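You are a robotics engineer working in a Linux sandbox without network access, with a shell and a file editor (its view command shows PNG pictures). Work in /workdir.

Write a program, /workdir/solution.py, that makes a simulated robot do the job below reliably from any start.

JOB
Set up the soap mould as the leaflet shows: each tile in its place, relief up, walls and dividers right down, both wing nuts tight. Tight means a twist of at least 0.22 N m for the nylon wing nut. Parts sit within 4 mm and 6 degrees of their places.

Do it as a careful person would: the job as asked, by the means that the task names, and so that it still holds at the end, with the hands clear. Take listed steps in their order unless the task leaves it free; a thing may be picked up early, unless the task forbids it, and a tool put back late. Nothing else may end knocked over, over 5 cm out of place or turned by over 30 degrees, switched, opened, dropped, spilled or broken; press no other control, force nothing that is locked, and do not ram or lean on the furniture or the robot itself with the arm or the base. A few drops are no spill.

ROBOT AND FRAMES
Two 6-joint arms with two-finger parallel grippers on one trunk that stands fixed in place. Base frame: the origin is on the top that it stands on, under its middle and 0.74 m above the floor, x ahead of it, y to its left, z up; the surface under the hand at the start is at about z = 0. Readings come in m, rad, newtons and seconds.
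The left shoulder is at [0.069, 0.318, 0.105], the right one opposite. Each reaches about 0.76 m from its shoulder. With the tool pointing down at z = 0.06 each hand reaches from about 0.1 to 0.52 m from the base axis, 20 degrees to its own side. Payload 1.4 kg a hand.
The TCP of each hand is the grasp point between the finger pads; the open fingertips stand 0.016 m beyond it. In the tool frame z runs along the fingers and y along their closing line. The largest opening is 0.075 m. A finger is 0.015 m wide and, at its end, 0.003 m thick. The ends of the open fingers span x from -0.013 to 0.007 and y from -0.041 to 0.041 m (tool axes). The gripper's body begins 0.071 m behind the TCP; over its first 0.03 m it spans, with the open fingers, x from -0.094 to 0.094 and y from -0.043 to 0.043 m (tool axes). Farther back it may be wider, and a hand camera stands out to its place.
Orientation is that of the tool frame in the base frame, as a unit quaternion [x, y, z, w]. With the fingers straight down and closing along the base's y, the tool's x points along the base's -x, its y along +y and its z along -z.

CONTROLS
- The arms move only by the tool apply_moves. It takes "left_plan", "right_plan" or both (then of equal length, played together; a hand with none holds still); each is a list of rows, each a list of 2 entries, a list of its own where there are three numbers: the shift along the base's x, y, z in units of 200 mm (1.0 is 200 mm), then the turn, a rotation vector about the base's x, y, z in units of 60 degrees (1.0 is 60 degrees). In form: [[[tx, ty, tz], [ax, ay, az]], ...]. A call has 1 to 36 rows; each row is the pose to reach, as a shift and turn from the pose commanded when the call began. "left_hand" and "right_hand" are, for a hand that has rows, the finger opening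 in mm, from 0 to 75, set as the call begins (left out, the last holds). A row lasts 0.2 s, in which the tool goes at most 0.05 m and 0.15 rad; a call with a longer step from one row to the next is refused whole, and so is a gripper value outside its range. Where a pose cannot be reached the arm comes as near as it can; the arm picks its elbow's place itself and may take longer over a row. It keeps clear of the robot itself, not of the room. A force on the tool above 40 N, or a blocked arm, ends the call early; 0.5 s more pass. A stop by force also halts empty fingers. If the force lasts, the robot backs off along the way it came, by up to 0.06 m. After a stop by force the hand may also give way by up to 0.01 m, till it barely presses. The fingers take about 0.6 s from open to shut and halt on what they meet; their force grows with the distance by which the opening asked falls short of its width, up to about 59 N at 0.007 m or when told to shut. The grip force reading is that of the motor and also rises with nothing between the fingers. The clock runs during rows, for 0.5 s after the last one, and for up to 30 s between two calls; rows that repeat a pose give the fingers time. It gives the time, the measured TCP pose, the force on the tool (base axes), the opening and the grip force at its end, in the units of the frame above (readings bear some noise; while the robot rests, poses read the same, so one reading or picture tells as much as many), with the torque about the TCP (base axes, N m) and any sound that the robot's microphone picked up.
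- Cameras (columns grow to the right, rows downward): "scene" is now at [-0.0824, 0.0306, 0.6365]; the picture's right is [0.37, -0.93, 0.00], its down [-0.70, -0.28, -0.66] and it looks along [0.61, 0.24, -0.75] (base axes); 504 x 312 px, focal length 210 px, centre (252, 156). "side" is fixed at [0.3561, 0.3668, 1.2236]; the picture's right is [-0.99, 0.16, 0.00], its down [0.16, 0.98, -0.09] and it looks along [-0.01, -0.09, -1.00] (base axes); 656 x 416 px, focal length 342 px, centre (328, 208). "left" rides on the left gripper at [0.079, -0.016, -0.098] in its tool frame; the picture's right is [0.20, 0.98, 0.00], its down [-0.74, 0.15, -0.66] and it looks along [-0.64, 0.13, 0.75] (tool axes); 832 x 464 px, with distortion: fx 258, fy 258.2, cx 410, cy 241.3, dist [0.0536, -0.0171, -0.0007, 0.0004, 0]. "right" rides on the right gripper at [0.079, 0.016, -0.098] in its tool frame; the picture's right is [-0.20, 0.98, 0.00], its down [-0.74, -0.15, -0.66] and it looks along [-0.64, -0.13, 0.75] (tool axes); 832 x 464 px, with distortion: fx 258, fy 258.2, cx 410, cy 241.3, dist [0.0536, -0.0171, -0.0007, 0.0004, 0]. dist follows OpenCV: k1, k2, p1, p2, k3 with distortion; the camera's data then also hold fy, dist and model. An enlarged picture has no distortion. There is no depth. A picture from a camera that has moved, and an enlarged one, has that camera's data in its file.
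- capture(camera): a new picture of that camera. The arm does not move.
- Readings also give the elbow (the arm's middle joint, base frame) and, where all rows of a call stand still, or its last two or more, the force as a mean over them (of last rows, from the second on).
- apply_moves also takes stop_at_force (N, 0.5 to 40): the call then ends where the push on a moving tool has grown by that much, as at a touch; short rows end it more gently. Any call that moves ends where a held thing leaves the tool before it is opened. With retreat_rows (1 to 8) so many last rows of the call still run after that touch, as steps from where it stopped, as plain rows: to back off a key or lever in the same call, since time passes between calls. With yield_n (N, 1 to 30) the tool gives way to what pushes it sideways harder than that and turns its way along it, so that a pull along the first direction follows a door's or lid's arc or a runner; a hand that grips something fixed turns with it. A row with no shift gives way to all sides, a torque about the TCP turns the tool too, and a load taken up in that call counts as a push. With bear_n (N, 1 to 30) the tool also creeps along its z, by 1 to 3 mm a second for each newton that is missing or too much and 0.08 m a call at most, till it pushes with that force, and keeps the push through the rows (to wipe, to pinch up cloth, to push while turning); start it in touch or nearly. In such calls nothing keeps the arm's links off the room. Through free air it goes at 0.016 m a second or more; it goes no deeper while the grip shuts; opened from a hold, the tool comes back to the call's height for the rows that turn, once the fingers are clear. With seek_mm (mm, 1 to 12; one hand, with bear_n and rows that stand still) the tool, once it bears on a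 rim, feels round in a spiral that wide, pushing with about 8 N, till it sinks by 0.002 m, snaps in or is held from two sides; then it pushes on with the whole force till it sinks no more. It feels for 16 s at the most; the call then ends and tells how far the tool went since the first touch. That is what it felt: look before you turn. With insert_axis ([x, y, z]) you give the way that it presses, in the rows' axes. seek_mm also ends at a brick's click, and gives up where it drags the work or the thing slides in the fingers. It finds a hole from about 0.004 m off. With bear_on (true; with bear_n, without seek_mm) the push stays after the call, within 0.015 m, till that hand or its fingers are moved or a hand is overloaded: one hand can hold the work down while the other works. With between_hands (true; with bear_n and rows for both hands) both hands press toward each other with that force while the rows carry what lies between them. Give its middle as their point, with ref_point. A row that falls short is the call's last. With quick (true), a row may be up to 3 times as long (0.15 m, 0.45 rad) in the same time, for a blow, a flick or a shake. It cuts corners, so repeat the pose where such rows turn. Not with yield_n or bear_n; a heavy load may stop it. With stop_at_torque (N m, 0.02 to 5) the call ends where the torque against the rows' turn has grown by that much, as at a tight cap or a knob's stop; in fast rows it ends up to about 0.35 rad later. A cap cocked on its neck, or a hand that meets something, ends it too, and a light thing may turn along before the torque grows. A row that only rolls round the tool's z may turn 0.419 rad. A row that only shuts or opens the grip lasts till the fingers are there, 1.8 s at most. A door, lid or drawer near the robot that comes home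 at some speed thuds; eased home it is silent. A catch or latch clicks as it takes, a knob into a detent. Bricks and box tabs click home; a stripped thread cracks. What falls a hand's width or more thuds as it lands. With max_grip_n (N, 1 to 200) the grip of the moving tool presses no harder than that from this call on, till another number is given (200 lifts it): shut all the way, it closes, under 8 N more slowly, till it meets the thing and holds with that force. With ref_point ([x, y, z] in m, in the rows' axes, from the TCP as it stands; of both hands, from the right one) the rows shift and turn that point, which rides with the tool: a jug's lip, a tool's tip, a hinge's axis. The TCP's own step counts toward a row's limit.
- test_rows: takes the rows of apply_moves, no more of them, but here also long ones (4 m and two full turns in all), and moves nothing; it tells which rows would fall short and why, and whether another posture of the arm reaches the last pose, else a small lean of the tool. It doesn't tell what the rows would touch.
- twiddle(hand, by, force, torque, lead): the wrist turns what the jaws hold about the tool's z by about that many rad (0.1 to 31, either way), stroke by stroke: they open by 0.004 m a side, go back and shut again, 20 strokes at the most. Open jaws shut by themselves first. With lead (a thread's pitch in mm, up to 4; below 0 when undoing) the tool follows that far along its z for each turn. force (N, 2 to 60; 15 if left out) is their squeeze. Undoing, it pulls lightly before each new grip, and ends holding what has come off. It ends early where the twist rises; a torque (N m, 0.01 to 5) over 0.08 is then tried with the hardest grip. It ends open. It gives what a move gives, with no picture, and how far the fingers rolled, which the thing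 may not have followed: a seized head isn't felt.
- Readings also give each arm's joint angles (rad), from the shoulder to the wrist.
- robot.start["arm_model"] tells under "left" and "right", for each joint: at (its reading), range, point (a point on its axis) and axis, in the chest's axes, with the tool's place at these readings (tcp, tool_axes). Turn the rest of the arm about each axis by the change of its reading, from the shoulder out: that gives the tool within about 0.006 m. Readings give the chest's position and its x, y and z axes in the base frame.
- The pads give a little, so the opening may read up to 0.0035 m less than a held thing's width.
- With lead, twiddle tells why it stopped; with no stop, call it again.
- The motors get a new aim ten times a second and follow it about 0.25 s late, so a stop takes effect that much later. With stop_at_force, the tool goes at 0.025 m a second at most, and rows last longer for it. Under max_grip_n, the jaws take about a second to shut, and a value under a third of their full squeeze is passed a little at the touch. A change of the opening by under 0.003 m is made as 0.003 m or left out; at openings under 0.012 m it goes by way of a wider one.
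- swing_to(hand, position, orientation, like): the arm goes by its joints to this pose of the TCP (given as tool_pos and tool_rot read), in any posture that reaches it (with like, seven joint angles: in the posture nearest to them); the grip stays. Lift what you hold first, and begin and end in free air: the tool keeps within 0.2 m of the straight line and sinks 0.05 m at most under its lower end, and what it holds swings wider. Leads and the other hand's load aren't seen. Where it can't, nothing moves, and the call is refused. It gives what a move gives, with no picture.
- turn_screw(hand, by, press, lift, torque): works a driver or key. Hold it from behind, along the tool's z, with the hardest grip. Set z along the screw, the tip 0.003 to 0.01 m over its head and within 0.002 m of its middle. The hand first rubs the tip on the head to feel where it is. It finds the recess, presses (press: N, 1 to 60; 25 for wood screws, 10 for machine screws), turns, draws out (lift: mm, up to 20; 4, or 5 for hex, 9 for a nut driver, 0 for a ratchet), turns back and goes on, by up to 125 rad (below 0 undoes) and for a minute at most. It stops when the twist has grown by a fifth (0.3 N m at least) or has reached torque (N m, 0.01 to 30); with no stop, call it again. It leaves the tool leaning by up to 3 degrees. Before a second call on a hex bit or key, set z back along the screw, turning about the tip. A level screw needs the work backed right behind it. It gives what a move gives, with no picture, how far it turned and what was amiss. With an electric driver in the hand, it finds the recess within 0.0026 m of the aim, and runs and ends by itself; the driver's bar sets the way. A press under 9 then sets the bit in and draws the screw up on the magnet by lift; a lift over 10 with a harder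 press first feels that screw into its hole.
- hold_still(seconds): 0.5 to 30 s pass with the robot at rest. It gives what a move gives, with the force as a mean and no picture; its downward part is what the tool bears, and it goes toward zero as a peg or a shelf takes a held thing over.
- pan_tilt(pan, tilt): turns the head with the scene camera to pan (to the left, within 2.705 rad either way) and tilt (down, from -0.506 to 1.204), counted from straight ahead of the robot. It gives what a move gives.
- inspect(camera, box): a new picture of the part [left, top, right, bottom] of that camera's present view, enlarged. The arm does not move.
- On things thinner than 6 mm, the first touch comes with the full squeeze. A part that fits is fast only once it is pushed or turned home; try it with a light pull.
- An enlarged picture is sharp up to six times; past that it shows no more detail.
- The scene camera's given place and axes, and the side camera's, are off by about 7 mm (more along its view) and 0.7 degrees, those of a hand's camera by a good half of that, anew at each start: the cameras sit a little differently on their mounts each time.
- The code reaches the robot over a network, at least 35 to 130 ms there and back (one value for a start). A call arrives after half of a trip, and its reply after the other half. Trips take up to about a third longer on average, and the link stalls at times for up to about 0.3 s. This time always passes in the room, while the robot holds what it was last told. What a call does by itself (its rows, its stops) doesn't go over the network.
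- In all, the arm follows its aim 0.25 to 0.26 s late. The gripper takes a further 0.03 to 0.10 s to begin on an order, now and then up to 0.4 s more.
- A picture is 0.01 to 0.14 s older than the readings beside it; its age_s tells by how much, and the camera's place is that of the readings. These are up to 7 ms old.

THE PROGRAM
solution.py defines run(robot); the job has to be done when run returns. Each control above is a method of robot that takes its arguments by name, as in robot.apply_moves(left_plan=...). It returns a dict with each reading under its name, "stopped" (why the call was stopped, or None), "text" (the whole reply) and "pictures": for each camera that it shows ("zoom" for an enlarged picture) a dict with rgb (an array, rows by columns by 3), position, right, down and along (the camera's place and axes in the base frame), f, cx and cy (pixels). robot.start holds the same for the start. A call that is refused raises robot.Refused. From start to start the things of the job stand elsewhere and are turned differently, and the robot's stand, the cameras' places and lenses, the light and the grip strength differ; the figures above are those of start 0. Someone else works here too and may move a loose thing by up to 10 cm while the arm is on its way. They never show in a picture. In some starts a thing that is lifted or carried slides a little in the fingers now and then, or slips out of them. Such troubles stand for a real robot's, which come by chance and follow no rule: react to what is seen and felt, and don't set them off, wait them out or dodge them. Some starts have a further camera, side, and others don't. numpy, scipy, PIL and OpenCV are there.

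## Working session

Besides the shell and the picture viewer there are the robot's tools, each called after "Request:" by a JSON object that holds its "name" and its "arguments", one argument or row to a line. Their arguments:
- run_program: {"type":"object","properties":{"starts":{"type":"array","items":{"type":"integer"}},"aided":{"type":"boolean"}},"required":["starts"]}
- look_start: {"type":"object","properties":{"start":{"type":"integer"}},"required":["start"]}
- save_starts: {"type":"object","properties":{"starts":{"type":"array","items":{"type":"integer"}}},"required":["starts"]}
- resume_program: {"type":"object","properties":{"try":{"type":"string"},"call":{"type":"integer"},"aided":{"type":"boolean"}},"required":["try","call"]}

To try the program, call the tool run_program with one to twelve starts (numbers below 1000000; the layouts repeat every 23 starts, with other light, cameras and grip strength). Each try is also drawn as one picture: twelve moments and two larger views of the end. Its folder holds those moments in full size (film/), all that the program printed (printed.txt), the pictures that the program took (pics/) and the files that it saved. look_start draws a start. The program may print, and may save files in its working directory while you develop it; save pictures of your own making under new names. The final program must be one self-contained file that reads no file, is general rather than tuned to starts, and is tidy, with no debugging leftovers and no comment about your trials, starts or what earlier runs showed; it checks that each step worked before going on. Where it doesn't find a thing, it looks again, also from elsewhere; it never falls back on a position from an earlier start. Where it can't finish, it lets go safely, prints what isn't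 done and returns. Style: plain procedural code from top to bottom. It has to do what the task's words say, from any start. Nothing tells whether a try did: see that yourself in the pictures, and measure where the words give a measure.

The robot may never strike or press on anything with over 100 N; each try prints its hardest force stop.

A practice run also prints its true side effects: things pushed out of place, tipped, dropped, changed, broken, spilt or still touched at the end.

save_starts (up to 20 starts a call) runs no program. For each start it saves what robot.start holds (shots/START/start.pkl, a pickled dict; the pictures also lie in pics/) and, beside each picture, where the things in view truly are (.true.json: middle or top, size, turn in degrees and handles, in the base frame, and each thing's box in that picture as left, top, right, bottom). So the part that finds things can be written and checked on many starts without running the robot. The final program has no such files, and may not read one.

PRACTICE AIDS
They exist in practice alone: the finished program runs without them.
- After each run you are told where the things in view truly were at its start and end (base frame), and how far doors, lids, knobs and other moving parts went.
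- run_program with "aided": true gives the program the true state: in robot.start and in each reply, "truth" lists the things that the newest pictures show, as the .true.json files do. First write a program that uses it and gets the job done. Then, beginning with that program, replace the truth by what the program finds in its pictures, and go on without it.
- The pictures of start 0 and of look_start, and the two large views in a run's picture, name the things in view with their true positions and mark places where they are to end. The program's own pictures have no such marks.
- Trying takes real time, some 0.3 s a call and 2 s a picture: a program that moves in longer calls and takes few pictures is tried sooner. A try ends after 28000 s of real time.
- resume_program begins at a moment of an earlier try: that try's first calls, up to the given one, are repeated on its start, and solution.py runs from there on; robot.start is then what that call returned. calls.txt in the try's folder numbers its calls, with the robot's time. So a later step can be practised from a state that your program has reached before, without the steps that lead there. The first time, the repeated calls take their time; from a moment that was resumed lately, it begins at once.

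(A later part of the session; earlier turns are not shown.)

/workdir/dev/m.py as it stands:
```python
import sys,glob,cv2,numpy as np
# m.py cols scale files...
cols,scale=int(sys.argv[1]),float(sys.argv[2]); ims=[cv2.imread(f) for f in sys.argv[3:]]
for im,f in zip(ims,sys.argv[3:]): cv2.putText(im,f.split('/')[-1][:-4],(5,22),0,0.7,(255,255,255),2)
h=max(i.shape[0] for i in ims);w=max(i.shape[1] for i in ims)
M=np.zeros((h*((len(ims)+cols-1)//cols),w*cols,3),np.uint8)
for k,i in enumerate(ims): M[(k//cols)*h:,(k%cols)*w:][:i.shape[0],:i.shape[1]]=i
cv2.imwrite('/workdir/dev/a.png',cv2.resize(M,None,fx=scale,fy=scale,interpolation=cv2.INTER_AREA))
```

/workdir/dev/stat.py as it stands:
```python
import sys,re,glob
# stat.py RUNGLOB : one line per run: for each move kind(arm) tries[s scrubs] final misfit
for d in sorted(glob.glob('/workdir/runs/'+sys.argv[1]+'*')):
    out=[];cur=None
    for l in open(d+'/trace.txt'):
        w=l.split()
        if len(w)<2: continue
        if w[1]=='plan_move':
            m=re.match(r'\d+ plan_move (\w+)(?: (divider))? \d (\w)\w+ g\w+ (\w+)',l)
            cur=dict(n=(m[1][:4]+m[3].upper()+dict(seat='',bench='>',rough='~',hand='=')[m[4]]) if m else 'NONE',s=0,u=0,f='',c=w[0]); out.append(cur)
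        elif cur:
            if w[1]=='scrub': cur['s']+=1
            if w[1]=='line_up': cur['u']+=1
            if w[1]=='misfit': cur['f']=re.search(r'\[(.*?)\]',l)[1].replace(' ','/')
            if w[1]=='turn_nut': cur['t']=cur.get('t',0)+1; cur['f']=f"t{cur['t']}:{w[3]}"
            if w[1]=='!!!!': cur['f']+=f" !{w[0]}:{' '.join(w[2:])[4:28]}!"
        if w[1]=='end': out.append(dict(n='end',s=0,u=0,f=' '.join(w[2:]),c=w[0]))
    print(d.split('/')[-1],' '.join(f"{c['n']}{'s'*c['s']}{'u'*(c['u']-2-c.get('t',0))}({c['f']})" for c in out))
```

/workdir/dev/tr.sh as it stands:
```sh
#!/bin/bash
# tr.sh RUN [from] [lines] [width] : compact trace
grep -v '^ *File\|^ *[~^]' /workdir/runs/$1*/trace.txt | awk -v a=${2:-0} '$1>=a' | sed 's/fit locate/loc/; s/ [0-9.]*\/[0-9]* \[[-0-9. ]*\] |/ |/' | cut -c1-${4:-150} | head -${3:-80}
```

Request:
{"name": "run_program", "arguments": {
  "starts": [52,54,94,96,97,101]
}}

```text
start 52: the program ran to its end; ended at 7726 s after 3243 calls; force stops 0; side effects: none; picture: runs/045_start52/film.png
truly, at the start (base frame, m): mould base middle [0.253, -0.042, 0.047], turned -11.0 degrees; flower tile middle [0.274, -0.223, 0.007], turned -180.0 degrees; sun tile middle [0.554, -0.277, 0.007], turned 138.0 degrees; leaf tile middle [0.381, -0.351, 0.007], turned 76.0 degrees; leaf tile middle [0.476, -0.175, 0.007], turned 84.0 degrees; sun tile middle [0.386, -0.255, 0.007], turned 21.0 degrees; flower tile middle [0.534, -0.396, 0.007], turned 98.0 degrees; long divider middle [0.342, 0.311, 0.03], turned 0.0 degrees; side wall middle [0.393, 0.159, 0.025], turned -17.0 degrees; end block middle [0.337, -0.472, 0.025], turned 166.0 degrees; short divider middle [0.272, 0.359, 0.03], turned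 0.0 degrees; clamp cleat middle [0.372, 0.502, 0.012], turned -37.0 degrees; side wall middle [0.342, 0.252, 0.025], turned 4.0 degrees; end block middle [0.23, -0.33, 0.025], turned 66.0 degrees; short divider middle [0.412, 0.359, 0.03], turned 0.0 degrees; clamp cleat middle [0.517, 0.422, 0.012], turned -7.0 degrees
truly, at the end (base frame, m): mould base middle [0.181, -0.088, 0.047], turned -27.0 degrees; flower tile middle [0.103, -0.079, 0.025], turned 153.0 degrees; sun tile middle [0.168, -0.112, 0.025], turned 153.0 degrees; leaf tile middle [0.127, -0.032, 0.025], turned -27.0 degrees; leaf tile middle [0.234, -0.144, 0.025], turned -27.0 degrees; sun tile middle [0.192, -0.064, 0.025], turned -27.0 degrees; flower tile middle [0.258, -0.097, 0.025], turned 153.0 degrees; long divider middle [0.181, -0.088, 0.043], turned -27.0 degrees; side wall middle [0.155, -0.141, 0.043], turned 153.0 degrees; end block middle [0.29, -0.143, 0.043], turned -26.0 degrees; short divider middle [0.213, -0.104, 0.043], turned -116.0 degrees; clamp cleat middle [0.071, -0.034, 0.07], turned 153.0 degrees; side wall middle [0.206, -0.036, 0.043], turned -26.0 degrees; end block middle [0.07, -0.033, 0.043], turned 153.0 degrees; short divider middle [0.148, -0.072, 0.043], turned -117.0 degrees; clamp cleat middle [0.29, -0.143, 0.07], turned 154.0 degrees
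Setback: the wall or the mould is not where it should be
Setback: the block does not go in
Setback: the wing nut does not go down to the cleat
Setback: the wing nut does not go down to the cleat
Setback: the wing nut does not go down to the cleat
Setback: the wing nut does not go down to the cleat
Setback: the wing nut does not go down to the cleat
Setback: the wing nut does not go down to the cleat
Setback: the wing nut does not go down to the cleat
Setback: the wing nut does not go down to the cleat
Setback: the wing nut does not go down to the cleat
Setback: the wing nut does not go down to the cleat
Setback: the wing nut is not seen on its stud
Setback: row 34 steps farther than a row can; nothing moved
Setback: the wing nut does not go down to the cleat
Setback: the wing nut does not go down to the cleat
Not done: nut 1 is not tight

start 54: the program ran to its end; ended at 1715 s after 1060 calls; force stops 0; side effects: none; picture: runs/045_start54/film.png
truly, at the start (base frame, m): mould base middle [0.27, -0.026, 0.047], turned 169.0 degrees; flower tile middle [0.5, -0.128, 0.007], turned 20.0 degrees; sun tile middle [0.433, -0.261, 0.007], turned 100.0 degrees; leaf tile middle [0.384, -0.486, 0.007], turned -8.0 degrees; leaf tile middle [0.515, -0.28, 0.007], turned 0.0 degrees; sun tile middle [0.46, -0.363, 0.007], turned 11.0 degrees; flower tile middle [0.539, -0.45, 0.007], turned 36.0 degrees; long divider middle [0.343, 0.234, 0.03], turned 0.0 degrees; side wall middle [0.373, 0.119, 0.025], turned -4.0 degrees; end block middle [0.329, -0.354, 0.025], turned 173.0 degrees; short divider middle [0.273, 0.283, 0.03], turned 0.0 degrees; clamp cleat middle [0.294, 0.44, 0.012], turned 166.0 degrees; side wall middle [0.291, 0.17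, 0.025], turned -5.0 degrees; end block middle [0.202, -0.335, 0.025], turned 124.0 degrees; short divider middle [0.413, 0.282, 0.03], turned 0.0 degrees; clamp cleat middle [0.445, 0.416, 0.012], turned -156.0 degrees
truly, at the end (base frame, m): mould base middle [0.271, -0.025, 0.047], turned 168.0 degrees; flower tile middle [0.348, -0.014, 0.025], turned -12.0 degrees; sun tile middle [0.276, 0.001, 0.025], turned -12.0 degrees; leaf tile middle [0.205, 0.016, 0.025], turned -12.0 degrees; leaf tile middle [0.336, -0.066, 0.025], turned -12.0 degrees; sun tile middle [0.265, -0.051, 0.025], turned -12.0 degrees; flower tile middle [0.194, -0.035, 0.025], turned -12.0 degrees; long divider middle [0.27, -0.025, 0.043], turned -12.0 degrees; side wall middle [0.283, 0.033, 0.043], turned -12.0 degrees; end block middle [0.15, 0.001, 0.043], turned 168.0 degrees; short divider middle [0.234, -0.018, 0.043], turned -102.0 degrees; clamp cleat middle [0.15, 0.001, 0.07], turned -12.0 degrees; side wall middle [0.259, -0.082, 0.043], turned 168.0 degrees; end block middle [0.391, -0.051, 0.043], turned -11.0 degrees; short divider middle [0.306, -0.034, 0.043], turned -101.0 degrees; clamp cleat middle [0.39, -0.051, 0.07], turned 167.0 degrees
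Setback: the fingers do not get around the nut
Setback: the fingers do not get around the nut
The mould is set up.

start 94: the program ran to its end; ended at 1710 s after 1074 calls; force stops 0; side effects: none; picture: runs/045_start94/film.png
truly, at the start (base frame, m): mould base middle [0.234, -0.049, 0.047], turned 159.0 degrees; flower tile middle [0.346, -0.232, 0.007], turned 176.0 degrees; sun tile middle [0.51, -0.32, 0.007], turned 21.0 degrees; leaf tile middle [0.326, -0.542, 0.007], turned -146.0 degrees; leaf tile middle [0.476, -0.223, 0.007], turned -1.0 degrees; sun tile middle [0.244, -0.232, 0.007], turned 173.0 degrees; flower tile middle [0.41, -0.413, 0.007], turned -35.0 degrees; long divider middle [0.356, 0.271, 0.03], turned 0.0 degrees; side wall middle [0.376, 0.128, 0.025], turned -4.0 degrees; end block middle [0.18, -0.379, 0.025], turned -21.0 degrees; short divider middle [0.286, 0.319, 0.03], turned 0.0 degrees; clamp cleat middle [0.171, 0.406, 0.012], turned -59.0 degrees; side wall middle [0.365, 0.202, 0.025], turned -11.0 degrees; end block middle [0.53, -0.533, 0.025], turned 20.0 degrees; short divider middle [0.426, 0.319, 0.03], turned 0.0 degrees; clamp cleat middle [0.374, 0.416, 0.012], turned -82.0 degrees
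truly, at the end (base frame, m): mould base middle [0.234, -0.049, 0.047], turned 158.0 degrees; flower tile middle [0.156, -0.047, 0.025], turned 158.0 degrees; sun tile middle [0.243, -0.024, 0.025], turned -22.0 degrees; leaf tile middle [0.292, -0.1, 0.025], turned 159.0 degrees; leaf tile middle [0.176, 0.003, 0.025], turned -22.0 degrees; sun tile middle [0.224, -0.073, 0.025], turned 158.0 degrees; flower tile middle [0.311, -0.051, 0.025], turned -22.0 degrees; long divider middle [0.233, -0.05, 0.043], turned -22.0 degrees; side wall middle [0.213, -0.103, 0.043], turned 158.0 degrees; end block middle [0.119, -0.003, 0.043], turned 158.0 degrees; short divider middle [0.199, -0.036, 0.043], turned -111.0 degrees; clamp cleat middle [0.347, -0.094, 0.07], turned -21.0 degrees; side wall middle [0.255, 0.006, 0.043], turned -22.0 degrees; end block middle [0.347, -0.094, 0.043], turned -22.0 degrees; short divider middle [0.267, -0.063, 0.043], turned -111.0 degrees; clamp cleat middle [0.121, -0.003, 0.07], turned 158.0 degrees
Setback: the flower is not where it was seen
Setback: the nut is not where it was seen
Setback: the fingers do not get around the nut
The mould is set up.

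start 96: the program ran to its end; ended at 1828 s after 1130 calls; force stops 0; side effects: none; picture: runs/045_start96/film.png
truly, at the start (base frame, m): mould base middle [0.276, 0.0, 0.047], turned 4.0 degrees; flower tile middle [0.31, -0.186, 0.007], turned 13.0 degrees; sun tile middle [0.404, -0.158, 0.007], turned -19.0 degrees; leaf tile middle [0.294, -0.449, 0.007], turned -75.0 degrees; leaf tile middle [0.519, -0.187, 0.007], turned -6.0 degrees; sun tile middle [0.357, -0.28, 0.007], turned -144.0 degrees; flower tile middle [0.546, -0.349, 0.007], turned -21.0 degrees; long divider middle [0.392, 0.316, 0.03], turned -5.0 degrees; side wall middle [0.322, 0.212, 0.025], turned -11.0 degrees; end block middle [0.177, -0.184, 0.025], turned -130.0 degrees; short divider middle [0.326, 0.37, 0.03], turned -5.0 degrees; clamp cleat middle [0.248, 0.469, 0.012], turned 56.0 degrees; side wall middle [0.38, 0.27, 0.025], turned 0.0 degrees; end block middle [0.558, -0.462, 0.025], turned -87.0 degrees; short divider middle [0.466, 0.357, 0.03], turned -5.0 degrees; clamp cleat middle [0.459, 0.498, 0.012], turned 98.0 degrees
truly, at the end (base frame, m): mould base middle [0.277, 0.004, 0.047], turned 5.0 degrees; flower tile middle [0.207, -0.03, 0.025], turned 5.0 degrees; sun tile middle [0.274, 0.03, 0.025], turned 5.0 degrees; leaf tile middle [0.202, 0.023, 0.025], turned 5.0 degrees; leaf tile middle [0.352, -0.016, 0.025], turned 5.0 degrees; sun tile middle [0.279, -0.023, 0.025], turned -175.0 degrees; flower tile middle [0.347, 0.036, 0.025], turned 5.0 degrees; long divider middle [0.277, 0.003, 0.043], turned 5.0 degrees; side wall middle [0.271, 0.061, 0.043], turned 5.0 degrees; end block middle [0.154, -0.008, 0.043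], turned -175.0 degrees; short divider middle [0.313, 0.006, 0.043], turned -85.0 degrees; clamp cleat middle [0.4, 0.014, 0.07], turned 0.0 degrees; side wall middle [0.283, -0.055, 0.043], turned -175.0 degrees; end block middle [0.4, 0.014, 0.043], turned 5.0 degrees; short divider middle [0.24, -0.001, 0.043], turned -84.0 degrees; clamp cleat middle [0.155, -0.008, 0.07], turned 5.0 degrees
Setback: the fingers do not get around the short divider
Setback: the cleat slipped out of the fingers
Setback: the fingers do not get around the nut
Setback: the fingers do not get around the nut
The mould is set up.

start 97: the program ran to its end; ended at 1395 s after 840 calls; force stops 0; side effects: none; picture: runs/045_start97/film.png
truly, at the start (base frame, m): mould base middle [0.339, 0.239, 0.047], turned -88.0 degrees; flower tile middle [0.48, 0.088, 0.007], turned 0.0 degrees; sun tile middle [0.53, -0.058, 0.007], turned -11.0 degrees; leaf tile middle [0.3, -0.191, 0.007], turned -31.0 degrees; leaf tile middle [0.515, 0.02, 0.007], turned 0.0 degrees; sun tile middle [0.401, 0.016, 0.007], turned 19.0 degrees; flower tile middle [0.508, -0.146, 0.007], turned 16.0 degrees; long divider middle [0.425, 0.521, 0.03], turned 2.0 degrees; side wall middle [0.424, 0.437, 0.025], turned 0.0 degrees; end block middle [0.303, -0.062, 0.025], turned 142.0 degrees; short divider middle [0.354, 0.567, 0.03], turned 2.0 degrees; clamp cleat middle [0.32, 0.657, 0.012], turned -97.0 degrees; side wall middle [0.38, 0.47, 0.025], turned 0.0 degrees; end block middle [0.521, -0.281, 0.025], turned -135.0 degrees; short divider middle [0.494, 0.571, 0.03], turned 2.0 degrees; clamp cleat middle [0.495, 0.63, 0.012], turned -90.0 degrees
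truly, at the end (base frame, m): mould base middle [0.339, 0.239, 0.047], turned -88.0 degrees; flower tile middle [0.31, 0.311, 0.025], turned -88.0 degrees; sun tile middle [0.312, 0.238, 0.025], turned -88.0 degrees; leaf tile middle [0.314, 0.165, 0.025], turned -88.0 degrees; leaf tile middle [0.363, 0.312, 0.025], turned 92.0 degrees; sun tile middle [0.365, 0.24, 0.025], turned 92.0 degrees; flower tile middle [0.367, 0.167, 0.025], turned -88.0 degrees; long divider middle [0.339, 0.238, 0.043], turned 92.0 degrees; side wall middle [0.28, 0.236, 0.043], turned 92.0 degrees; end block middle [0.342, 0.116, 0.043], turned -88.0 degrees; short divider middle [0.34, 0.202, 0.043], turned 2.0 degrees; clamp cleat middle [0.32, 0.657, 0.012], turned -97.0 degrees; side wall middle [0.397, 0.241, 0.043], turned -88.0 degrees; end block middle [0.336, 0.362, 0.043], turned 92.0 degrees; short divider middle [0.494, 0.571, 0.03], turned 1.0 degrees; clamp cleat middle [0.495, 0.63, 0.012], turned -90.0 degrees
Setback: no way is found to take the next part
Setback: no way is found to take the next part
Setback: no way is found to take the next part
Setback: no way is found to take the next part
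Setback: no way is found to take the next part
Setback: no way is found to take the next part
Setback: no way is found to take the next part
Setback: no way is found to take the next part
Setback: no way is found to take the next part
Setback: no way is found to take the next part
Setback: no way is found to take the next part
Setback: no way is found to take the next part
Setback: no way is found to take the next part
Setback: no way is found to take the next part
Not done: short divider 2 is not in place; cleat 1 is not in place; cleat 2 is not in place; nut 1 is not in place; nut 2 is not in place

start 101: the program ran to its end; ended at 2762 s after 1475 calls; force stops 0; side effects: none; picture: runs/045_start101/film.png
truly, at the start (base frame, m): mould base middle [0.267, 0.027, 0.047], turned 55.0 degrees; flower tile middle [0.415, -0.18, 0.007], turned 0.0 degrees; sun tile middle [0.501, -0.266, 0.007], turned 3.0 degrees; leaf tile middle [0.279, -0.217, 0.007], turned 39.0 degrees; leaf tile middle [0.521, -0.185, 0.007], turned -7.0 degrees; sun tile middle [0.383, -0.262, 0.007], turned 38.0 degrees; flower tile middle [0.496, -0.356, 0.007], turned -37.0 degrees; long divider middle [0.353, 0.323, 0.03], turned 7.0 degrees; side wall middle [0.335, 0.231, 0.025], turned 1.0 degrees; end block middle [0.231, -0.383, 0.025], turned 45.0 degrees; short divider middle [0.278, 0.362, 0.03], turned 7.0 degrees; clamp cleat middle [0.232, 0.495, 0.012], turned -139.0 degrees; side wall middle [0.38, 0.27, 0.025], turned 0.0 degrees; end block middle [0.438, -0.539, 0.025], turned 154.0 degrees; short divider middle [0.417, 0.38, 0.03], turned 7.0 degrees; clamp cleat middle [0.469, 0.478, 0.012], turned -125.0 degrees
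truly, at the end (base frame, m): mould base middle [0.265, 0.037, 0.047], turned 57.0 degrees; flower tile middle [0.248, -0.038, 0.025], turned 57.0 degrees; sun tile middle [0.242, 0.052, 0.025], turned 57.0 degrees; leaf tile middle [0.203, -0.01, 0.025], turned 58.0 degrees; leaf tile middle [0.326, 0.084, 0.025], turned 57.0 degrees; sun tile middle [0.287, 0.023, 0.025], turned 58.0 degrees; flower tile middle [0.281, 0.113, 0.025], turned 58.0 degrees; long divider middle [0.265, 0.038, 0.043], turned -123.0 degrees; side wall middle [0.314, 0.006, 0.043], turned -123.0 degrees; end block middle [0.198, -0.066, 0.043], turned -123.0 degrees; short divider middle [0.245, 0.006, 0.043], turned -33.0 degrees; clamp cleat middle [0.331, 0.142, 0.07], turned -123.0 degrees; side wall middle [0.215, 0.069, 0.043], turned 57.0 degrees; end block middle [0.331, 0.141, 0.043], turned 58.0 degrees; short divider middle [0.285, 0.068, 0.043], turned -33.0 degrees; clamp cleat middle [0.198, -0.065, 0.07], turned -124.0 degrees
Setback: the block does not go in
Setback: the block does not go in
Setback: the block does not go in
Setback: the block does not go in
Setback: the nut is not where it was seen
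The mould is set up.
```

```bash
cd /workdir; python dev/stat.py 045 | cut -c1-1100; grep -n 'turn_nut\|read_nut \|plan_stroke\|!!!!' runs/045_start52/trace.txt | grep -v 'fit ' | cut -d: -f2- | cut -c1-130 | head -70
```

```text
045_start101 leafR(435./-17.9) sunR(0.4/0.1) flowR(0.6/0.1) sunR(0.5/0.1) flowR(0.3/0.2) leafR(0.5/0.3) wallLsssuuu(0.7/-0.3) wallL(0.5/0.4) blocRs(0.9/-0.4) blocR>() blocLsssssuuuuu(3.2/49.4 !455:block does not go in!) blocLsssssuuuu(3.1/49.7 !529:block does not go in!) blocL~(388.4/33.2) blocLsssssuuuuu(1.8/49.4 !653:block does not go in!) blocLuuuuuuuuu(37.3/80.7 !792:block does not go in!) blocL~(384.4/33./) blocLssu(1./-0.1) longLs(1.6/0.3) shorL(0.7/0.5) shorL(0.5/0.3) cleaL(0.7/0.4) cleaL(0.5/-0.1) nutR( !1039:nut is not where it was !) nutL(t13:0.44) nutR>() nutR(t14:0.47) end(real=2624)
045_start52 flowR(0.5/-0.1) sunR(0.4/-0.3) leafR(0.8/0.1) leafR(0.5/0./) flowR(0.5/0.2) sunR(0.8/0.1) wallL(0.5/0.6) wallL(496.6/-13.7) wallL>() wallR(0.7/0.4) blocRsssssuuuuu(1.4/49.6 !387:block does not go in!) blocRss(1.1/0./) blocR(1.2/-0.3) longL(1.4/0.2) shorL(0.9/0.4) shorL() shorLsu(1.3/0.4) cleaL(1.2/0.3) cleaL(1.9/0.1) nutL>() nutL>() nutL(t13:0.56) nutR>() nutLu(t295:0.03 !3242:wing nut does not go dow!) end(real=4995)
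045_start54 leafR(0.1/0.1) sunR(0.5/-0.1) sunR(0.6/-0.1) flowR(0.3/0.2) flowR(0.5/0.2) leafR(0.5/0.2) wallL(0.4/0.3) wallL(0.2/0./) blocR(1.1/1./) blocR>() blocRs(1.6/0.6) longL(1.4/-0.1) shorL(1.5/0.4) shorL(1./0.5) cleaL(0.7/0.6) cleaL(1.1/0.7) nutR>() nutR( !525:fingers do not get aroun!) nutR( !554:fingers do not get aroun!) nutRs(t15:0.56) nutL~() nutL>() nutLuu(t14:0.48) end(real=1486)
045_start94 sunR(0.2/-0.1) flowRsu(0.7/-0.2) flowR(368.1/-18.4) leafR(0.8/-0.1) leafR(0.2/0.4) sunR(0.3/-0.1) flowR(0.6/0.2) wallLs(0.7/0.1) wallRu(0.4/0.3) blocRs(0.6/0./) blocR>() blocRs(0.5/-0.1) longL(2.1/-0.1) shorLs(1.5/0.3) shorL(1.7/0.7) cleaLs(0.7/0.6) cleaL(1./0.7) nutR>() nutL(t13:0.49) nutR>() nutR( !837:nut is not where it was !) nutR( !864:fingers do not get aroun!) nutR(t13:0.44) end(real=1559)
045_start96 flowR(387.9/-17.8) sunRs(0.3/-0.1) leafR(0.3/0.1) sunR(0.5/-0.3) flowR(0.4/0.3) leafR(0.7/0.4) wallLs(0.3/0.4) wallLu(0.7/-0.1) blocR(1.3/2./) blocR(1.7/0.7) longL(0.7/0.2) shorL(428.2/-9.9) shorL(1.4/0.4) shorL(1.1/0.5) cleaL(562.7/-34.2) cleaL(0.7/0.1) cleaL=() cleaR(1./-0.1) nutLs(t13:0.52) nutR~() nutR>() nutR( !877:fingers do not get aroun!) nutR( !904:fingers do not get aroun!) nutR(t13:0.46) end(real=1638)
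045_start97 sunL(0.6/0.1) flowL(0.5/0.4) leafL(0.6/0.4) leafL(0.5/0.3) sunL(0.8/0.3) flowR>() flowL(0.6/0.2) wallL(0.4/-0.3) wallLs(0.6/0.1) blocL(0.6/0.4) blocR>() blocL(0.8/0.9) longL(0.6/-0.7) shorL(0.8/0.3) NONE( !421:ay is found to take the !) NONE( !456:ay is found to take the !) NONE( !485:ay is found to take the !) NONE( !514:ay is found to take the !) NONE( !547:ay is found to take the !) NONE( !581:ay is found to take the !) NONE( !610:ay is found to take the !) NONE( !643:ay is found to take the !) NONE( !677:ay is found to take the !) NONE( !710:ay is found to take the !) NONE( !744:ay is found to take the !) NONE( !777:ay is found to take the !) NONE( !810:ay is found to take the !) NONE( !839:ay is found to take the !) end(real=1164)
260 !!!! the wall or the mould is not where it should be
387 !!!! the block does not go in
684 plan_stroke right [0. 0. 0.] 125
687 read_nut 5.8 yaw 151 rel 27
690 turn_nut False 0.05 idle 0.07 left 0.00 grip 3.3 19.2 off [1.6 0.1 -5.5] F[2 1 1] lag[-3 1 2]
693 read_nut 5.5 yaw 140 rel 15
697 turn_nut False 0.05 idle 0.05 left 0.00 grip 2.1 19.2 off [1.5 0.4 -3.5] F[2 1 0] lag[-3 -2 1]
700 read_nut 5.0 yaw 138 rel 14
704 turn_nut False 0.10 idle 0.07 left 0.00 grip 2.5 19.2 off [2.3 0.9 -3.5] F[1 0 2] lag[-4 -1 1]
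707 read_nut 4.4 yaw 140 rel 15
710 turn_nut False 0.09 idle 0.08 left 0.00 grip 2.6 19.2 off [1.8 -0.3 -4.3] F[0 0 0] lag[-3 0 2]
713 read_nut 3.9 yaw 139 rel 14
716 turn_nut False 0.07 idle 0.08 left 0.00 grip 2.2 19.2 off [1.9 0.2 -3.4] F[0 1 0] lag[-3 -2 1]
719 read_nut 3.6 yaw 139 rel 15
722 turn_nut False 0.05 idle 0.07 left 0.00 grip 1.8 19.2 off [1.9 0.9 -5.5] F[0 1 0] lag[-3 -2 1]
725 read_nut 2.9 yaw 139 rel 15
728 turn_nut False 0.07 idle 0.07 left 0.00 grip 1.4 19.2 off [1.8 0.9 -3.7] F[2 0 2] lag[-3 -2 1]
731 read_nut 2.2 yaw 139 rel 15
734 turn_nut False 0.05 idle 0.07 left 0.00 grip 1.1 19.2 off [1.5 0.7 -2. ] F[0 0 0] lag[-2 -1 0]
737 read_nut 1.9 yaw 139 rel 15
740 turn_nut False 0.09 idle 0.07 left 0.00 grip 2.5 19.2 off [1.2 0.8 -4.5] F[3 1 0] lag[-2 -2 1]
743 read_nut 1.2 yaw 138 rel 14
773 turn_nut False 0.07 idle 0.07 left 0.00 grip 1.1 19.2 off [1.6 1.2 -3.7] F[2 1 2] lag[-3 -2 1]
776 read_nut 0.8 yaw 139 rel 15
806 turn_nut False 0.07 idle 0.07 left 0.00 grip 2.4 19.2 off [1.8 0.5 -3.4] F[2 1 1] lag[-3 -1 2]
809 read_nut 0.0 yaw 140 rel 16
839 turn_nut False 0.21 idle 0.07 left 0.00 grip 12.2 17.6 off [1.2 1.2 -3.6] F[2 1 2] lag[-2 -2 2]
842 read_nut -0.4 yaw 137 rel 13
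855 turn_nut True 0.56 idle 0.07 left 2.20 grip 22.1 22.0 off [0. 4.9 -2.9] F[-1 2 1] lag[0 -4 1]
857 read_nut 0.3 yaw 103 rel 50
908 plan_stroke left [0. 11.5 0. ] 5
910 read_nut 6.6 yaw 124 rel -61
913 turn_nut False 0.03 idle 0.06 left 0.00 grip 1.1 18.8 off [3.9 2. -4.9] F[2 -2 2] lag[-5 -3 -2]
916 read_nut 6.2 yaw 58 rel 14
921 turn_nut False 0.01 idle 0.03 left 0.00 grip 0.1 18.8 off [-1.4 -2. -3.2] F[1 0 -1] lag[-4 -1 1]
924 read_nut 6.1 yaw 57 rel 13
928 turn_nut False 0.01 idle 0.02 left 0.00 grip 0.0 19.2 off [0.1 -0.5 -3.9] F[1 -2 0] lag[-4 -2 2]
931 read_nut 6.0 yaw 56 rel 12
935 turn_nut False 0.06 idle 0.03 left 0.00 grip 0.7 18.8 off [1.2 0.7 -4.2] F[-1 -1 0] lag[-5 -3 1]
938 read_nut 6.0 yaw 55 rel 11
942 turn_nut False 0.02 idle 0.03 left 0.00 grip 0.1 18.4 off [-0.3 -0.4 -4. ] F[0 -3 1] lag[-5 -3 -1]
945 read_nut 5.8 yaw 55 rel 11
949 turn_nut False 0.04 idle 0.03 left 0.00 grip 0.0 19.2 off [1.2 1.5 -4.2] F[0 -2 2] lag[-6 -4 -1]
952 read_nut 5.8 yaw 55 rel 11
956 turn_nut False 0.03 idle 0.03 left 0.00 grip 0.1 18.8 off [1.1 1.1 -4.1] F[1 -2 2] lag[-6 -4 -1]
959 read_nut 5.6 yaw 55 rel 11
964 turn_nut False 0.08 idle 0.03 left 0.00 grip 0.0 18.8 off [2.2 2.5 -4.4] F[1 -3 3] lag[-7 -5 -3]
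967 read_nut 5.6 yaw 55 rel 10
972 turn_nut False 0.04 idle 0.04 left 0.00 grip 0.1 19.2 off [0.9 0.7 -4.3] F[1 -2 1] lag[-6 -4 0]
975 read_nut 5.6 yaw 54 rel 10
979 turn_nut False 0.02 idle 0.03 left 0.00 grip 0.1 18.8 off [0.7 1. -4.1] F[1 -3 1] lag[-6 -4 -1]
982 read_nut 5.6 yaw 54 rel 10
986 turn_nut False 0.00 idle 0.03 left 0.00 grip 0.1 19.2 off [1.5 1.5 -3.9] F[0 -1 1] lag[-5 -5 0]
989 read_nut 5.6 yaw 54 rel 10
993 turn_nut False 0.04 idle 0.03 left 0.00 grip 0.2 19.2 off [1.5 1.6 -3.8] F[0 -1 2] lag[-5 -4 -1]
996 read_nut 5.5 yaw 54 rel 10
1001 turn_nut False 0.05 idle 0.04 left 0.00 grip 0.1 19.2 off [1. 1.2 -3.6] F[1 -4 3] lag[-7 -5 -1]
1004 read_nut 5.5 yaw 54 rel 10
1008 turn_nut False 0.03 idle 0.03 left 0.00 grip 0.1 19.2 off [-0.4 0.2 -3.4] F[1 -3 2] lag[-6 -4 0]
1011 read_nut 5.5 yaw 54 rel 10
1015 turn_nut False -0.01 idle 0.03 left 0.00 grip 0.0 19.2 off [-0.1 0. -3.6] F[1 -4 1] lag[-5 -3 0]
1018 read_nut 5.5 yaw 54 rel 10
1022 turn_nut False 0.00 idle 0.03 left 0.00 grip 0.1 19.2 off [-0.3 -1.5 -2.8] F[0 -1 1] lag[-4 -3 2]
1025 read_nut 5.5 yaw 54 rel 10
1029 turn_nut False 0.02 idle 0.03 left 0.00 grip 0.1 19.2 off [0.1 0.6 -3.7] F[0 -3 0] lag[-5 -4 1]
1032 read_nut 5.5 yaw 54 rel 10
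1037 turn_nut False 0.04 idle 0.03 left 0.00 grip 0.0 19.2 off [1.1 1.5 -4.1] F[1 -2 1] lag[-6 -5 0]
1040 read_nut 5.5 yaw 54 rel 10
1044 turn_nut False 0.04 idle 0.03 left 0.00 grip 0.0 19.2 off [0. 0.8 -3.9] F[0 0 2] lag[-6 -4 0]
1047 read_nut 5.6 yaw 54 rel 10
```

```bash
cd /workdir; dev/tr.sh 045_start52 880 42 170; ls runs/045_start52/fit_09[01]* ; python dev/m.py 2 0.8 runs/045_start52/fit_090*locate* runs/045_start52/fit_0910* runs/045_start52/fit_0916* runs/045_start52/fit_0945* | tail -1
```

```text
880 line_up [-0.2 -0.8 0.8 0.1 -0.1 -0.4] F[2 0 0] lag[-1 1 -3]
882 lower [1.2 -1.2 3.9 -0.3 -0.4 0.2] z 18.2 F[-7 5 14] lag[-3 3 -11]
883 set_jaws left 0.0 -> 36.8 58.2 at [280.5 82.6 18.2] F[0 2 6] lag[-7 6 -12]
888 loc x2 left | nut 2 0.93/22 [0. 0. 0.1 -0.3 0.2 4.7] | nut 1 0.67/202 [-1.7 0.2 1.2 0.2 -1.3 0.3]
888 misfit nut [8.5 23.8] [3.3 7.7 23.2 2.1 -1. -0.2]
893 line_up [-0.4 0.1 0.1 0. 0.4 0. ] F[-1 0 2] lag[-1 1 -3]
895 lower [-1. -2.5 6.9 -1.6 0.6 -0.1] z 110.0 F[1 1 5] lag[1 4 -13]
898 loc x1 left | nut 1 0.63/198 [0. -0.1 0. 0.3 0. 0.1]
898 misfit nut [4.4 6.2] [1. -4.2 5.5 -1.6 -1.3 -0.3]
901 line_up [-0.2 -0.1 2. -0.1 0. -0.2] F[-1 0 1] lag[1 1 -5]
902 lower [0. -0.1 2.3 -0.2 0.1 0.1] z 105.4 F[2 0 3] lag[0 1 -7]
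905 loc x1 left | nut 1 0.56/197 [0.2 0.1 0.2 -0.1 1.1 -0.1]
905 misfit nut [0.4 0. ] [0.2 -0.1 -0.1 -1.2 0. 0.1]
907 set_jaws left 51.4 -> 51.6 0.1 at [66.9 -28.7 105.3] F[-1 0 -1] lag[0 0 1]
908 ==== next_move t=1377 real=1405 placed=17 428MB
908 plan_stroke left [0. 11.5 0. ] 5
910 fit read_nut x3 nut 1 0.64/125 [-0.2 -0.6 0.6 -2.2 -1.1 0.3]
910 read_nut 6.6 yaw 124 rel -61
912 line_up [0. -0.3 2. 0.2 0.2 -0.3] F[0 -1 0] lag[0 1 -4]
913 TEXT apply_moves left hand out of reach, approached as far as the arm can: row 18 (row 18: the arm would meet the robot's body; short by 0.0 m and 0.087 rad)
913 turn_nut False 0.03 idle 0.06 left 0.00 grip 1.1 18.8 off [3.9 2. -4.9] F[2 -2 2] lag[-5 -3 -2]
914 set_jaws left 62.0 -> 62.0 0.1 at [65.9 -32.5 99.2] F[1 -2 2] lag[-3 -2 -2]
916 fit read_nut x3 nut 1 0.63/115 [0.2 -0.1 0.6 0.4 -2.1 1.1]
916 read_nut 6.2 yaw 58 rel 14
920 line_up [0.4 0.2 -1.5 0.9 0.2 1.7] F[1 -2 1] lag[-5 -2 1]
921 turn_nut False 0.01 idle 0.03 left 0.00 grip 0.1 18.8 off [-1.4 -2. -3.2] F[1 0 -1] lag[-4 -1 1]
922 set_jaws left 62.0 -> 62.0 0.0 at [61.8 -36.2 100.3] F[0 -1 0] lag[-4 -1 2]
924 fit read_nut x3 nut 1 0.69/113 [0.1 -0.1 0.6 0.3 -1.1 0.5]
924 read_nut 6.1 yaw 57 rel 13
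927 line_up [-0.9 -0.8 0.4 0.2 0.1 6.9] F[1 -2 1] lag[-4 -1 1]
928 turn_nut False 0.01 idle 0.02 left 0.00 grip 0.0 19.2 off [0.1 -0.5 -3.9] F[1 -2 0] lag[-4 -2 2]
929 set_jaws left 62.0 -> 62.4 0.1 at [62.3 -33.4 100.8] F[0 -2 0] lag[-3 -3 1]
931 fit read_nut x3 nut 1 0.75/117 [0.2 0. 0.3 0.4 -0.2 -0.4]
931 read_nut 6.0 yaw 56 rel 12
934 line_up [-0.8 0.1 1.3 0.3 -0.6 6.9] F[0 -1 0] lag[-4 -2 0]
935 turn_nut False 0.06 idle 0.03 left 0.00 grip 0.7 18.8 off [1.2 0.7 -4.2] F[-1 -1 0] lag[-5 -3 1]
936 set_jaws left 62.0 -> 62.0 0.1 at [64.2 -33.9 98.9] F[0 -2 0] lag[-5 -3 2]
938 fit read_nut x3 nut 1 0.72/116 [0.2 0. 0.5 0.4 -0.4 -0.2]
938 read_nut 6.0 yaw 55 rel 11
941 line_up [0.3 -0.1 2.4 0.2 -0.5 7. ] F[1 0 0] lag[-4 -2 -2]
942 turn_nut False 0.02 idle 0.03 left 0.00 grip 0.1 18.4 off [-0.3 -0.4 -4. ] F[0 -3 1] lag[-5 -3 -1]
943 set_jaws left 62.0 -> 62.4 0.0 at [62.8 -34.6 99.6] F[1 1 1] lag[-4 -3 0]
runs/045_start52/fit_0905_locate.jpg
runs/045_start52/fit_0910_read_nut.jpg
runs/045_start52/fit_0916_read_nut.jpg
```

View /workdir/dev/a.png

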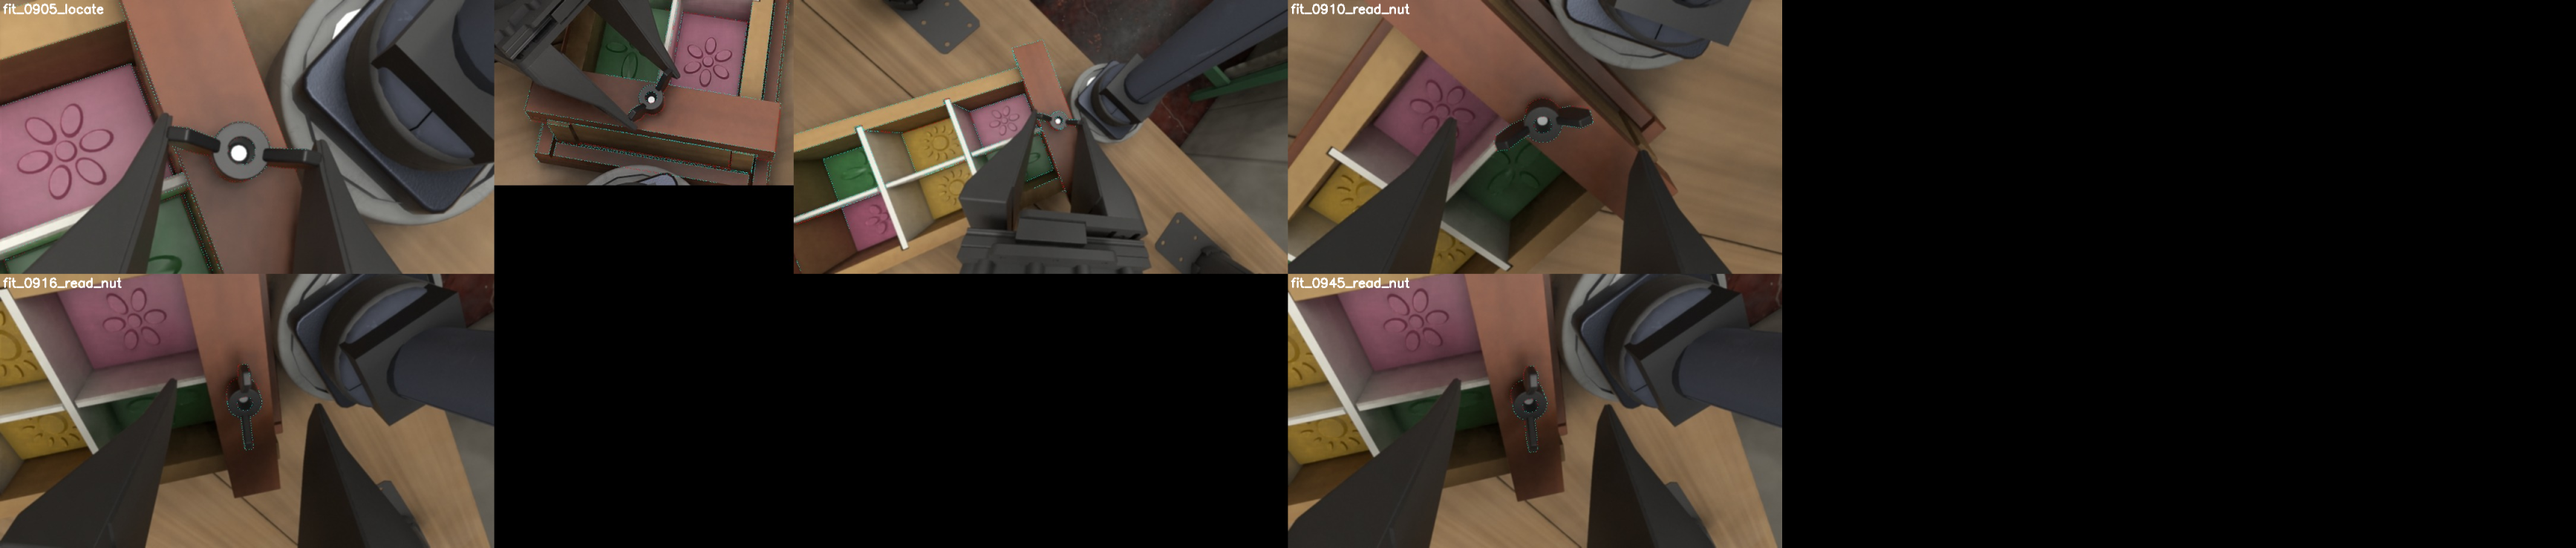

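```bash
cd /workdir; grep -n 'TEXT' runs/045_start52/trace.txt | cut -c1-260 | head; grep 'plan_stroke\|line_up' runs/045_start52/trace.txt | awk '$1>940' | awk 'NR%12==1 || /plan_stroke/' | cut -c1-100 | head -40; grep 'turn_nut\|read_nut [0-9]' runs/045_start52/trace.txt | awk '$1>1100' | awk 'NR%40<2' | cut -c1-120
```

```text
553:913 TEXT apply_moves left hand out of reach, approached as far as the arm can: row 18 (row 18: the arm would meet the robot's body; short by 0.0 m and 0.087 rad)
1880:2810 TEXT apply_moves left hand out of reach, approached as far as the arm can: row 2 (row 2: joint 6 at its end (1 is at the shoulder); short by 0.001 m and 0.07 rad)
1891:2828 TEXT apply_moves left hand out of reach, approached as far as the arm can: row 9 (row 9: the arm would meet the robot's body; short by 0.001 m and 0.122 rad)
1912:2856 TEXT apply_moves left hand out of reach, approached as far as the arm can: row 20 (row 20: joint 6 at its end (1 is at the shoulder); short by 0.003 m and 0.07 rad)
941 line_up [0.3 -0.1 2.4 0.2 -0.5 7. ] F[1 0 0] lag[-4 -2 -2]
1028 line_up [-0.7 -0.2 1.9 0.5 -0.5 6.9] F[1 -2 0] lag[-4 -2 0]
1096 plan_stroke left [0. 11.5 0. ] 5
1122 line_up [-0.8 0. 0.5 0.3 -0.4 6.8] F[1 -1 1] lag[-8 -3 0]
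1207 line_up [-0.9 0.5 0.9 0.6 -0.6 7.2] F[0 -1 0] lag[-12 -5 1]
1279 plan_stroke left [0. 11.5 0. ] 5
1298 line_up [-0.6 -0.1 -0.5 0.6 -0.3 7. ] F[0 -2 1] lag[-15 -5 1]
1383 line_up [-0.1 0.3 0.4 0.8 -0.3 7.1] F[1 -2 0] lag[-19 -7 1]
1462 plan_stroke left [0. 11.5 0. ] 5
1475 line_up [-0.3 -0.3 1.2 0.5 0. 7.1] F[0 -2 1] lag[-18 -7 1]
1561 line_up [0.2 0.6 0.4 1. -0.3 7.2] F[1 -2 1] lag[-18 -8 2]
1648 plan_stroke left [0. 11.5 0. ] 5
1653 line_up [0.5 -0.7 -0.3 0.4 -0.1 7.6] F[1 -3 1] lag[-19 -7 2]
1739 line_up [-0.9 -0.9 0.1 0. -0.2 1.4] F[0 -1 0] lag[-20 -6 1]
1834 plan_stroke left [0. 11.5 0. ] 5
1918 line_up [0. -0.6 0. 0.6 -0.3 6.9] F[1 -1 1] lag[-20 -7 1]
2002 line_up [1.4 0.1 1.1 0.6 0. 6.9] F[0 -2 0] lag[-21 -8 2]
2018 plan_stroke left [0. 11.5 0. ] 5
2093 line_up [0. 0.8 -1.5 0.6 -0.2 7.1] F[1 -3 1] lag[-21 -8 2]
2181 line_up [1. 0.3 -2.4 0.9 -0.3 7.1] F[1 -2 1] lag[-21 -8 3]
2205 plan_stroke left [0. 11.5 0. ] 5
2274 line_up [0.9 -0.5 0.4 0.6 -0.3 7.2] F[1 -2 1] lag[-21 -7 1]
2362 line_up [0.7 0. -1.6 0.7 -0.1 7.3] F[0 -2 1] lag[-21 -6 2]
2393 plan_stroke left [0. 11.5 0. ] 5
2456 line_up [1. 0.6 -1.4 0.7 -0.2 7.2] F[1 -2 0] lag[-21 -8 3]
2549 line_up [0.4 -0.1 -1. 0.6 -0.1 7.4] F[1 -3 1] lag[-21 -7 2]
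2586 plan_stroke left [0. 11.5 0. ] 5
2642 line_up [0.2 0.1 0.2 0.8 -0.4 7. ] F[1 -2 1] lag[-21 -7 2]
2733 line_up [1. 0.6 -1.1 0.4 0.1 7.6] F[0 -2 1] lag[-22 -7 4]
2780 plan_stroke left [0. 11.5 0. ] 5
2822 plan_stroke left [0. 11.5 0. ] 5
2842 line_up [0.4 -0.9 0.8 0.1 -0.2 1.5] F[0 -2 0] lag[-2 0 -1]
2875 plan_stroke left [0. 11.5 0. ] 5
2948 line_up [-1. 0.1 -0.7 0.5 -0.3 7.1] F[1 -2 1] lag[-5 -2 1]
3035 line_up [0. -0.3 -0.2 0.3 -0.5 7. ] F[1 -2 1] lag[-5 -2 1]
3065 plan_stroke left [0. 8. 0.] 5
3127 line_up [0.2 -0.1 1.1 0.1 -0.4 6.5] F[0 -2 1] lag[-16 -6 -1]
3215 line_up [-0.6 0. 1.3 -0.5 -0.2 1.2] F[1 -2 0] lag[-24 -9 -2]
1102 turn_nut False 0.03 idle 0.06 left 0.00 grip 1.0 18.8 off [0.7 0.2 -2.7] F[2 -2 1] lag[-7 -4 1]
1239 read_nut 5.9 yaw 55 rel 11
1243 turn_nut False 0.02 idle 0.03 left 0.00 grip 0.5 18.4 off [-0.5 -1. -4.1] F[1 -2 1] lag[-13 -6 2]
1391 turn_nut False 0.05 idle 0.03 left 0.00 grip 0.3 19.2 off [1.1 -1.1 -4.2] F[1 -1 0] lag[-17 -8 2]
1394 read_nut 5.8 yaw 56 rel 10
1542 read_nut 5.8 yaw 56 rel 10
1547 turn_nut False 0.03 idle 0.03 left 0.00 grip 0.0 18.8 off [0.9 -1.1 -2.9] F[0 -2 0] lag[-17 -8 3]
1697 turn_nut False 0.05 idle 0.06 left 0.00 grip 0.0 19.2 off [2.6 2.4 -4.2] F[-1 -1 0] lag[-19 -11 3]
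1700 read_nut 5.8 yaw 55 rel 10
1850 read_nut 5.7 yaw 55 rel 10
1854 turn_nut False 0.07 idle 0.04 left 0.00 grip 0.8 19.2 off [1.7 -0.2 -3.1] F[0 1 0] lag[-18 -9 2]
1992 read_nut 5.6 yaw 55 rel 10
1996 turn_nut False 0.04 idle 0.04 left 0.00 grip 0.5 19.2 off [1.1 0.5 -2.6] F[0 -2 1] lag[-17 -9 2]
2144 turn_nut False 0.06 idle 0.03 left 0.00 grip 0.1 19.2 off [3.2 0. -4.8] F[0 -2 0] lag[-19 -9 2]
2147 read_nut 7.4 yaw 54 rel 9
2299 read_nut 7.5 yaw 54 rel 9
2304 turn_nut False 0.03 idle 0.03 left 0.00 grip 0.6 18.8 off [3.8 0.5 -3.8] F[0 -2 1] lag[-20 -9 2]
2457 turn_nut False 0.02 idle 0.02 left 0.00 grip 0.6 18.4 off [2.3 0.1 -2.8] F[0 -2 1] lag[-19 -9 3]
2460 read_nut 7.0 yaw 54 rel 9
2617 read_nut 7.1 yaw 54 rel 8
2621 turn_nut False 0.03 idle 0.04 left 0.00 grip 0.1 19.2 off [2.8 0. -3. ] F[1 -3 0] lag[-19 -9 3]
2768 read_nut 6.8 yaw 54 rel 9
2782 read_nut 8.4 yaw 53 rel 8
2966 read_nut 5.3 yaw 56 rel 11
2970 turn_nut False -0.02 idle 0.04 left 0.00 grip 0.1 19.2 off [-0.9 -0.7 -4.1] F[1 -1 0] lag[-4 -3 2]
3121 turn_nut False 0.01 idle 0.01 left 0.00 grip 0.4 18.4 off [-0.2 -1.3 -4.2] F[0 -2 1] lag[-14 -6 2]
3124 read_nut 5.6 yaw 48 rel 6
```

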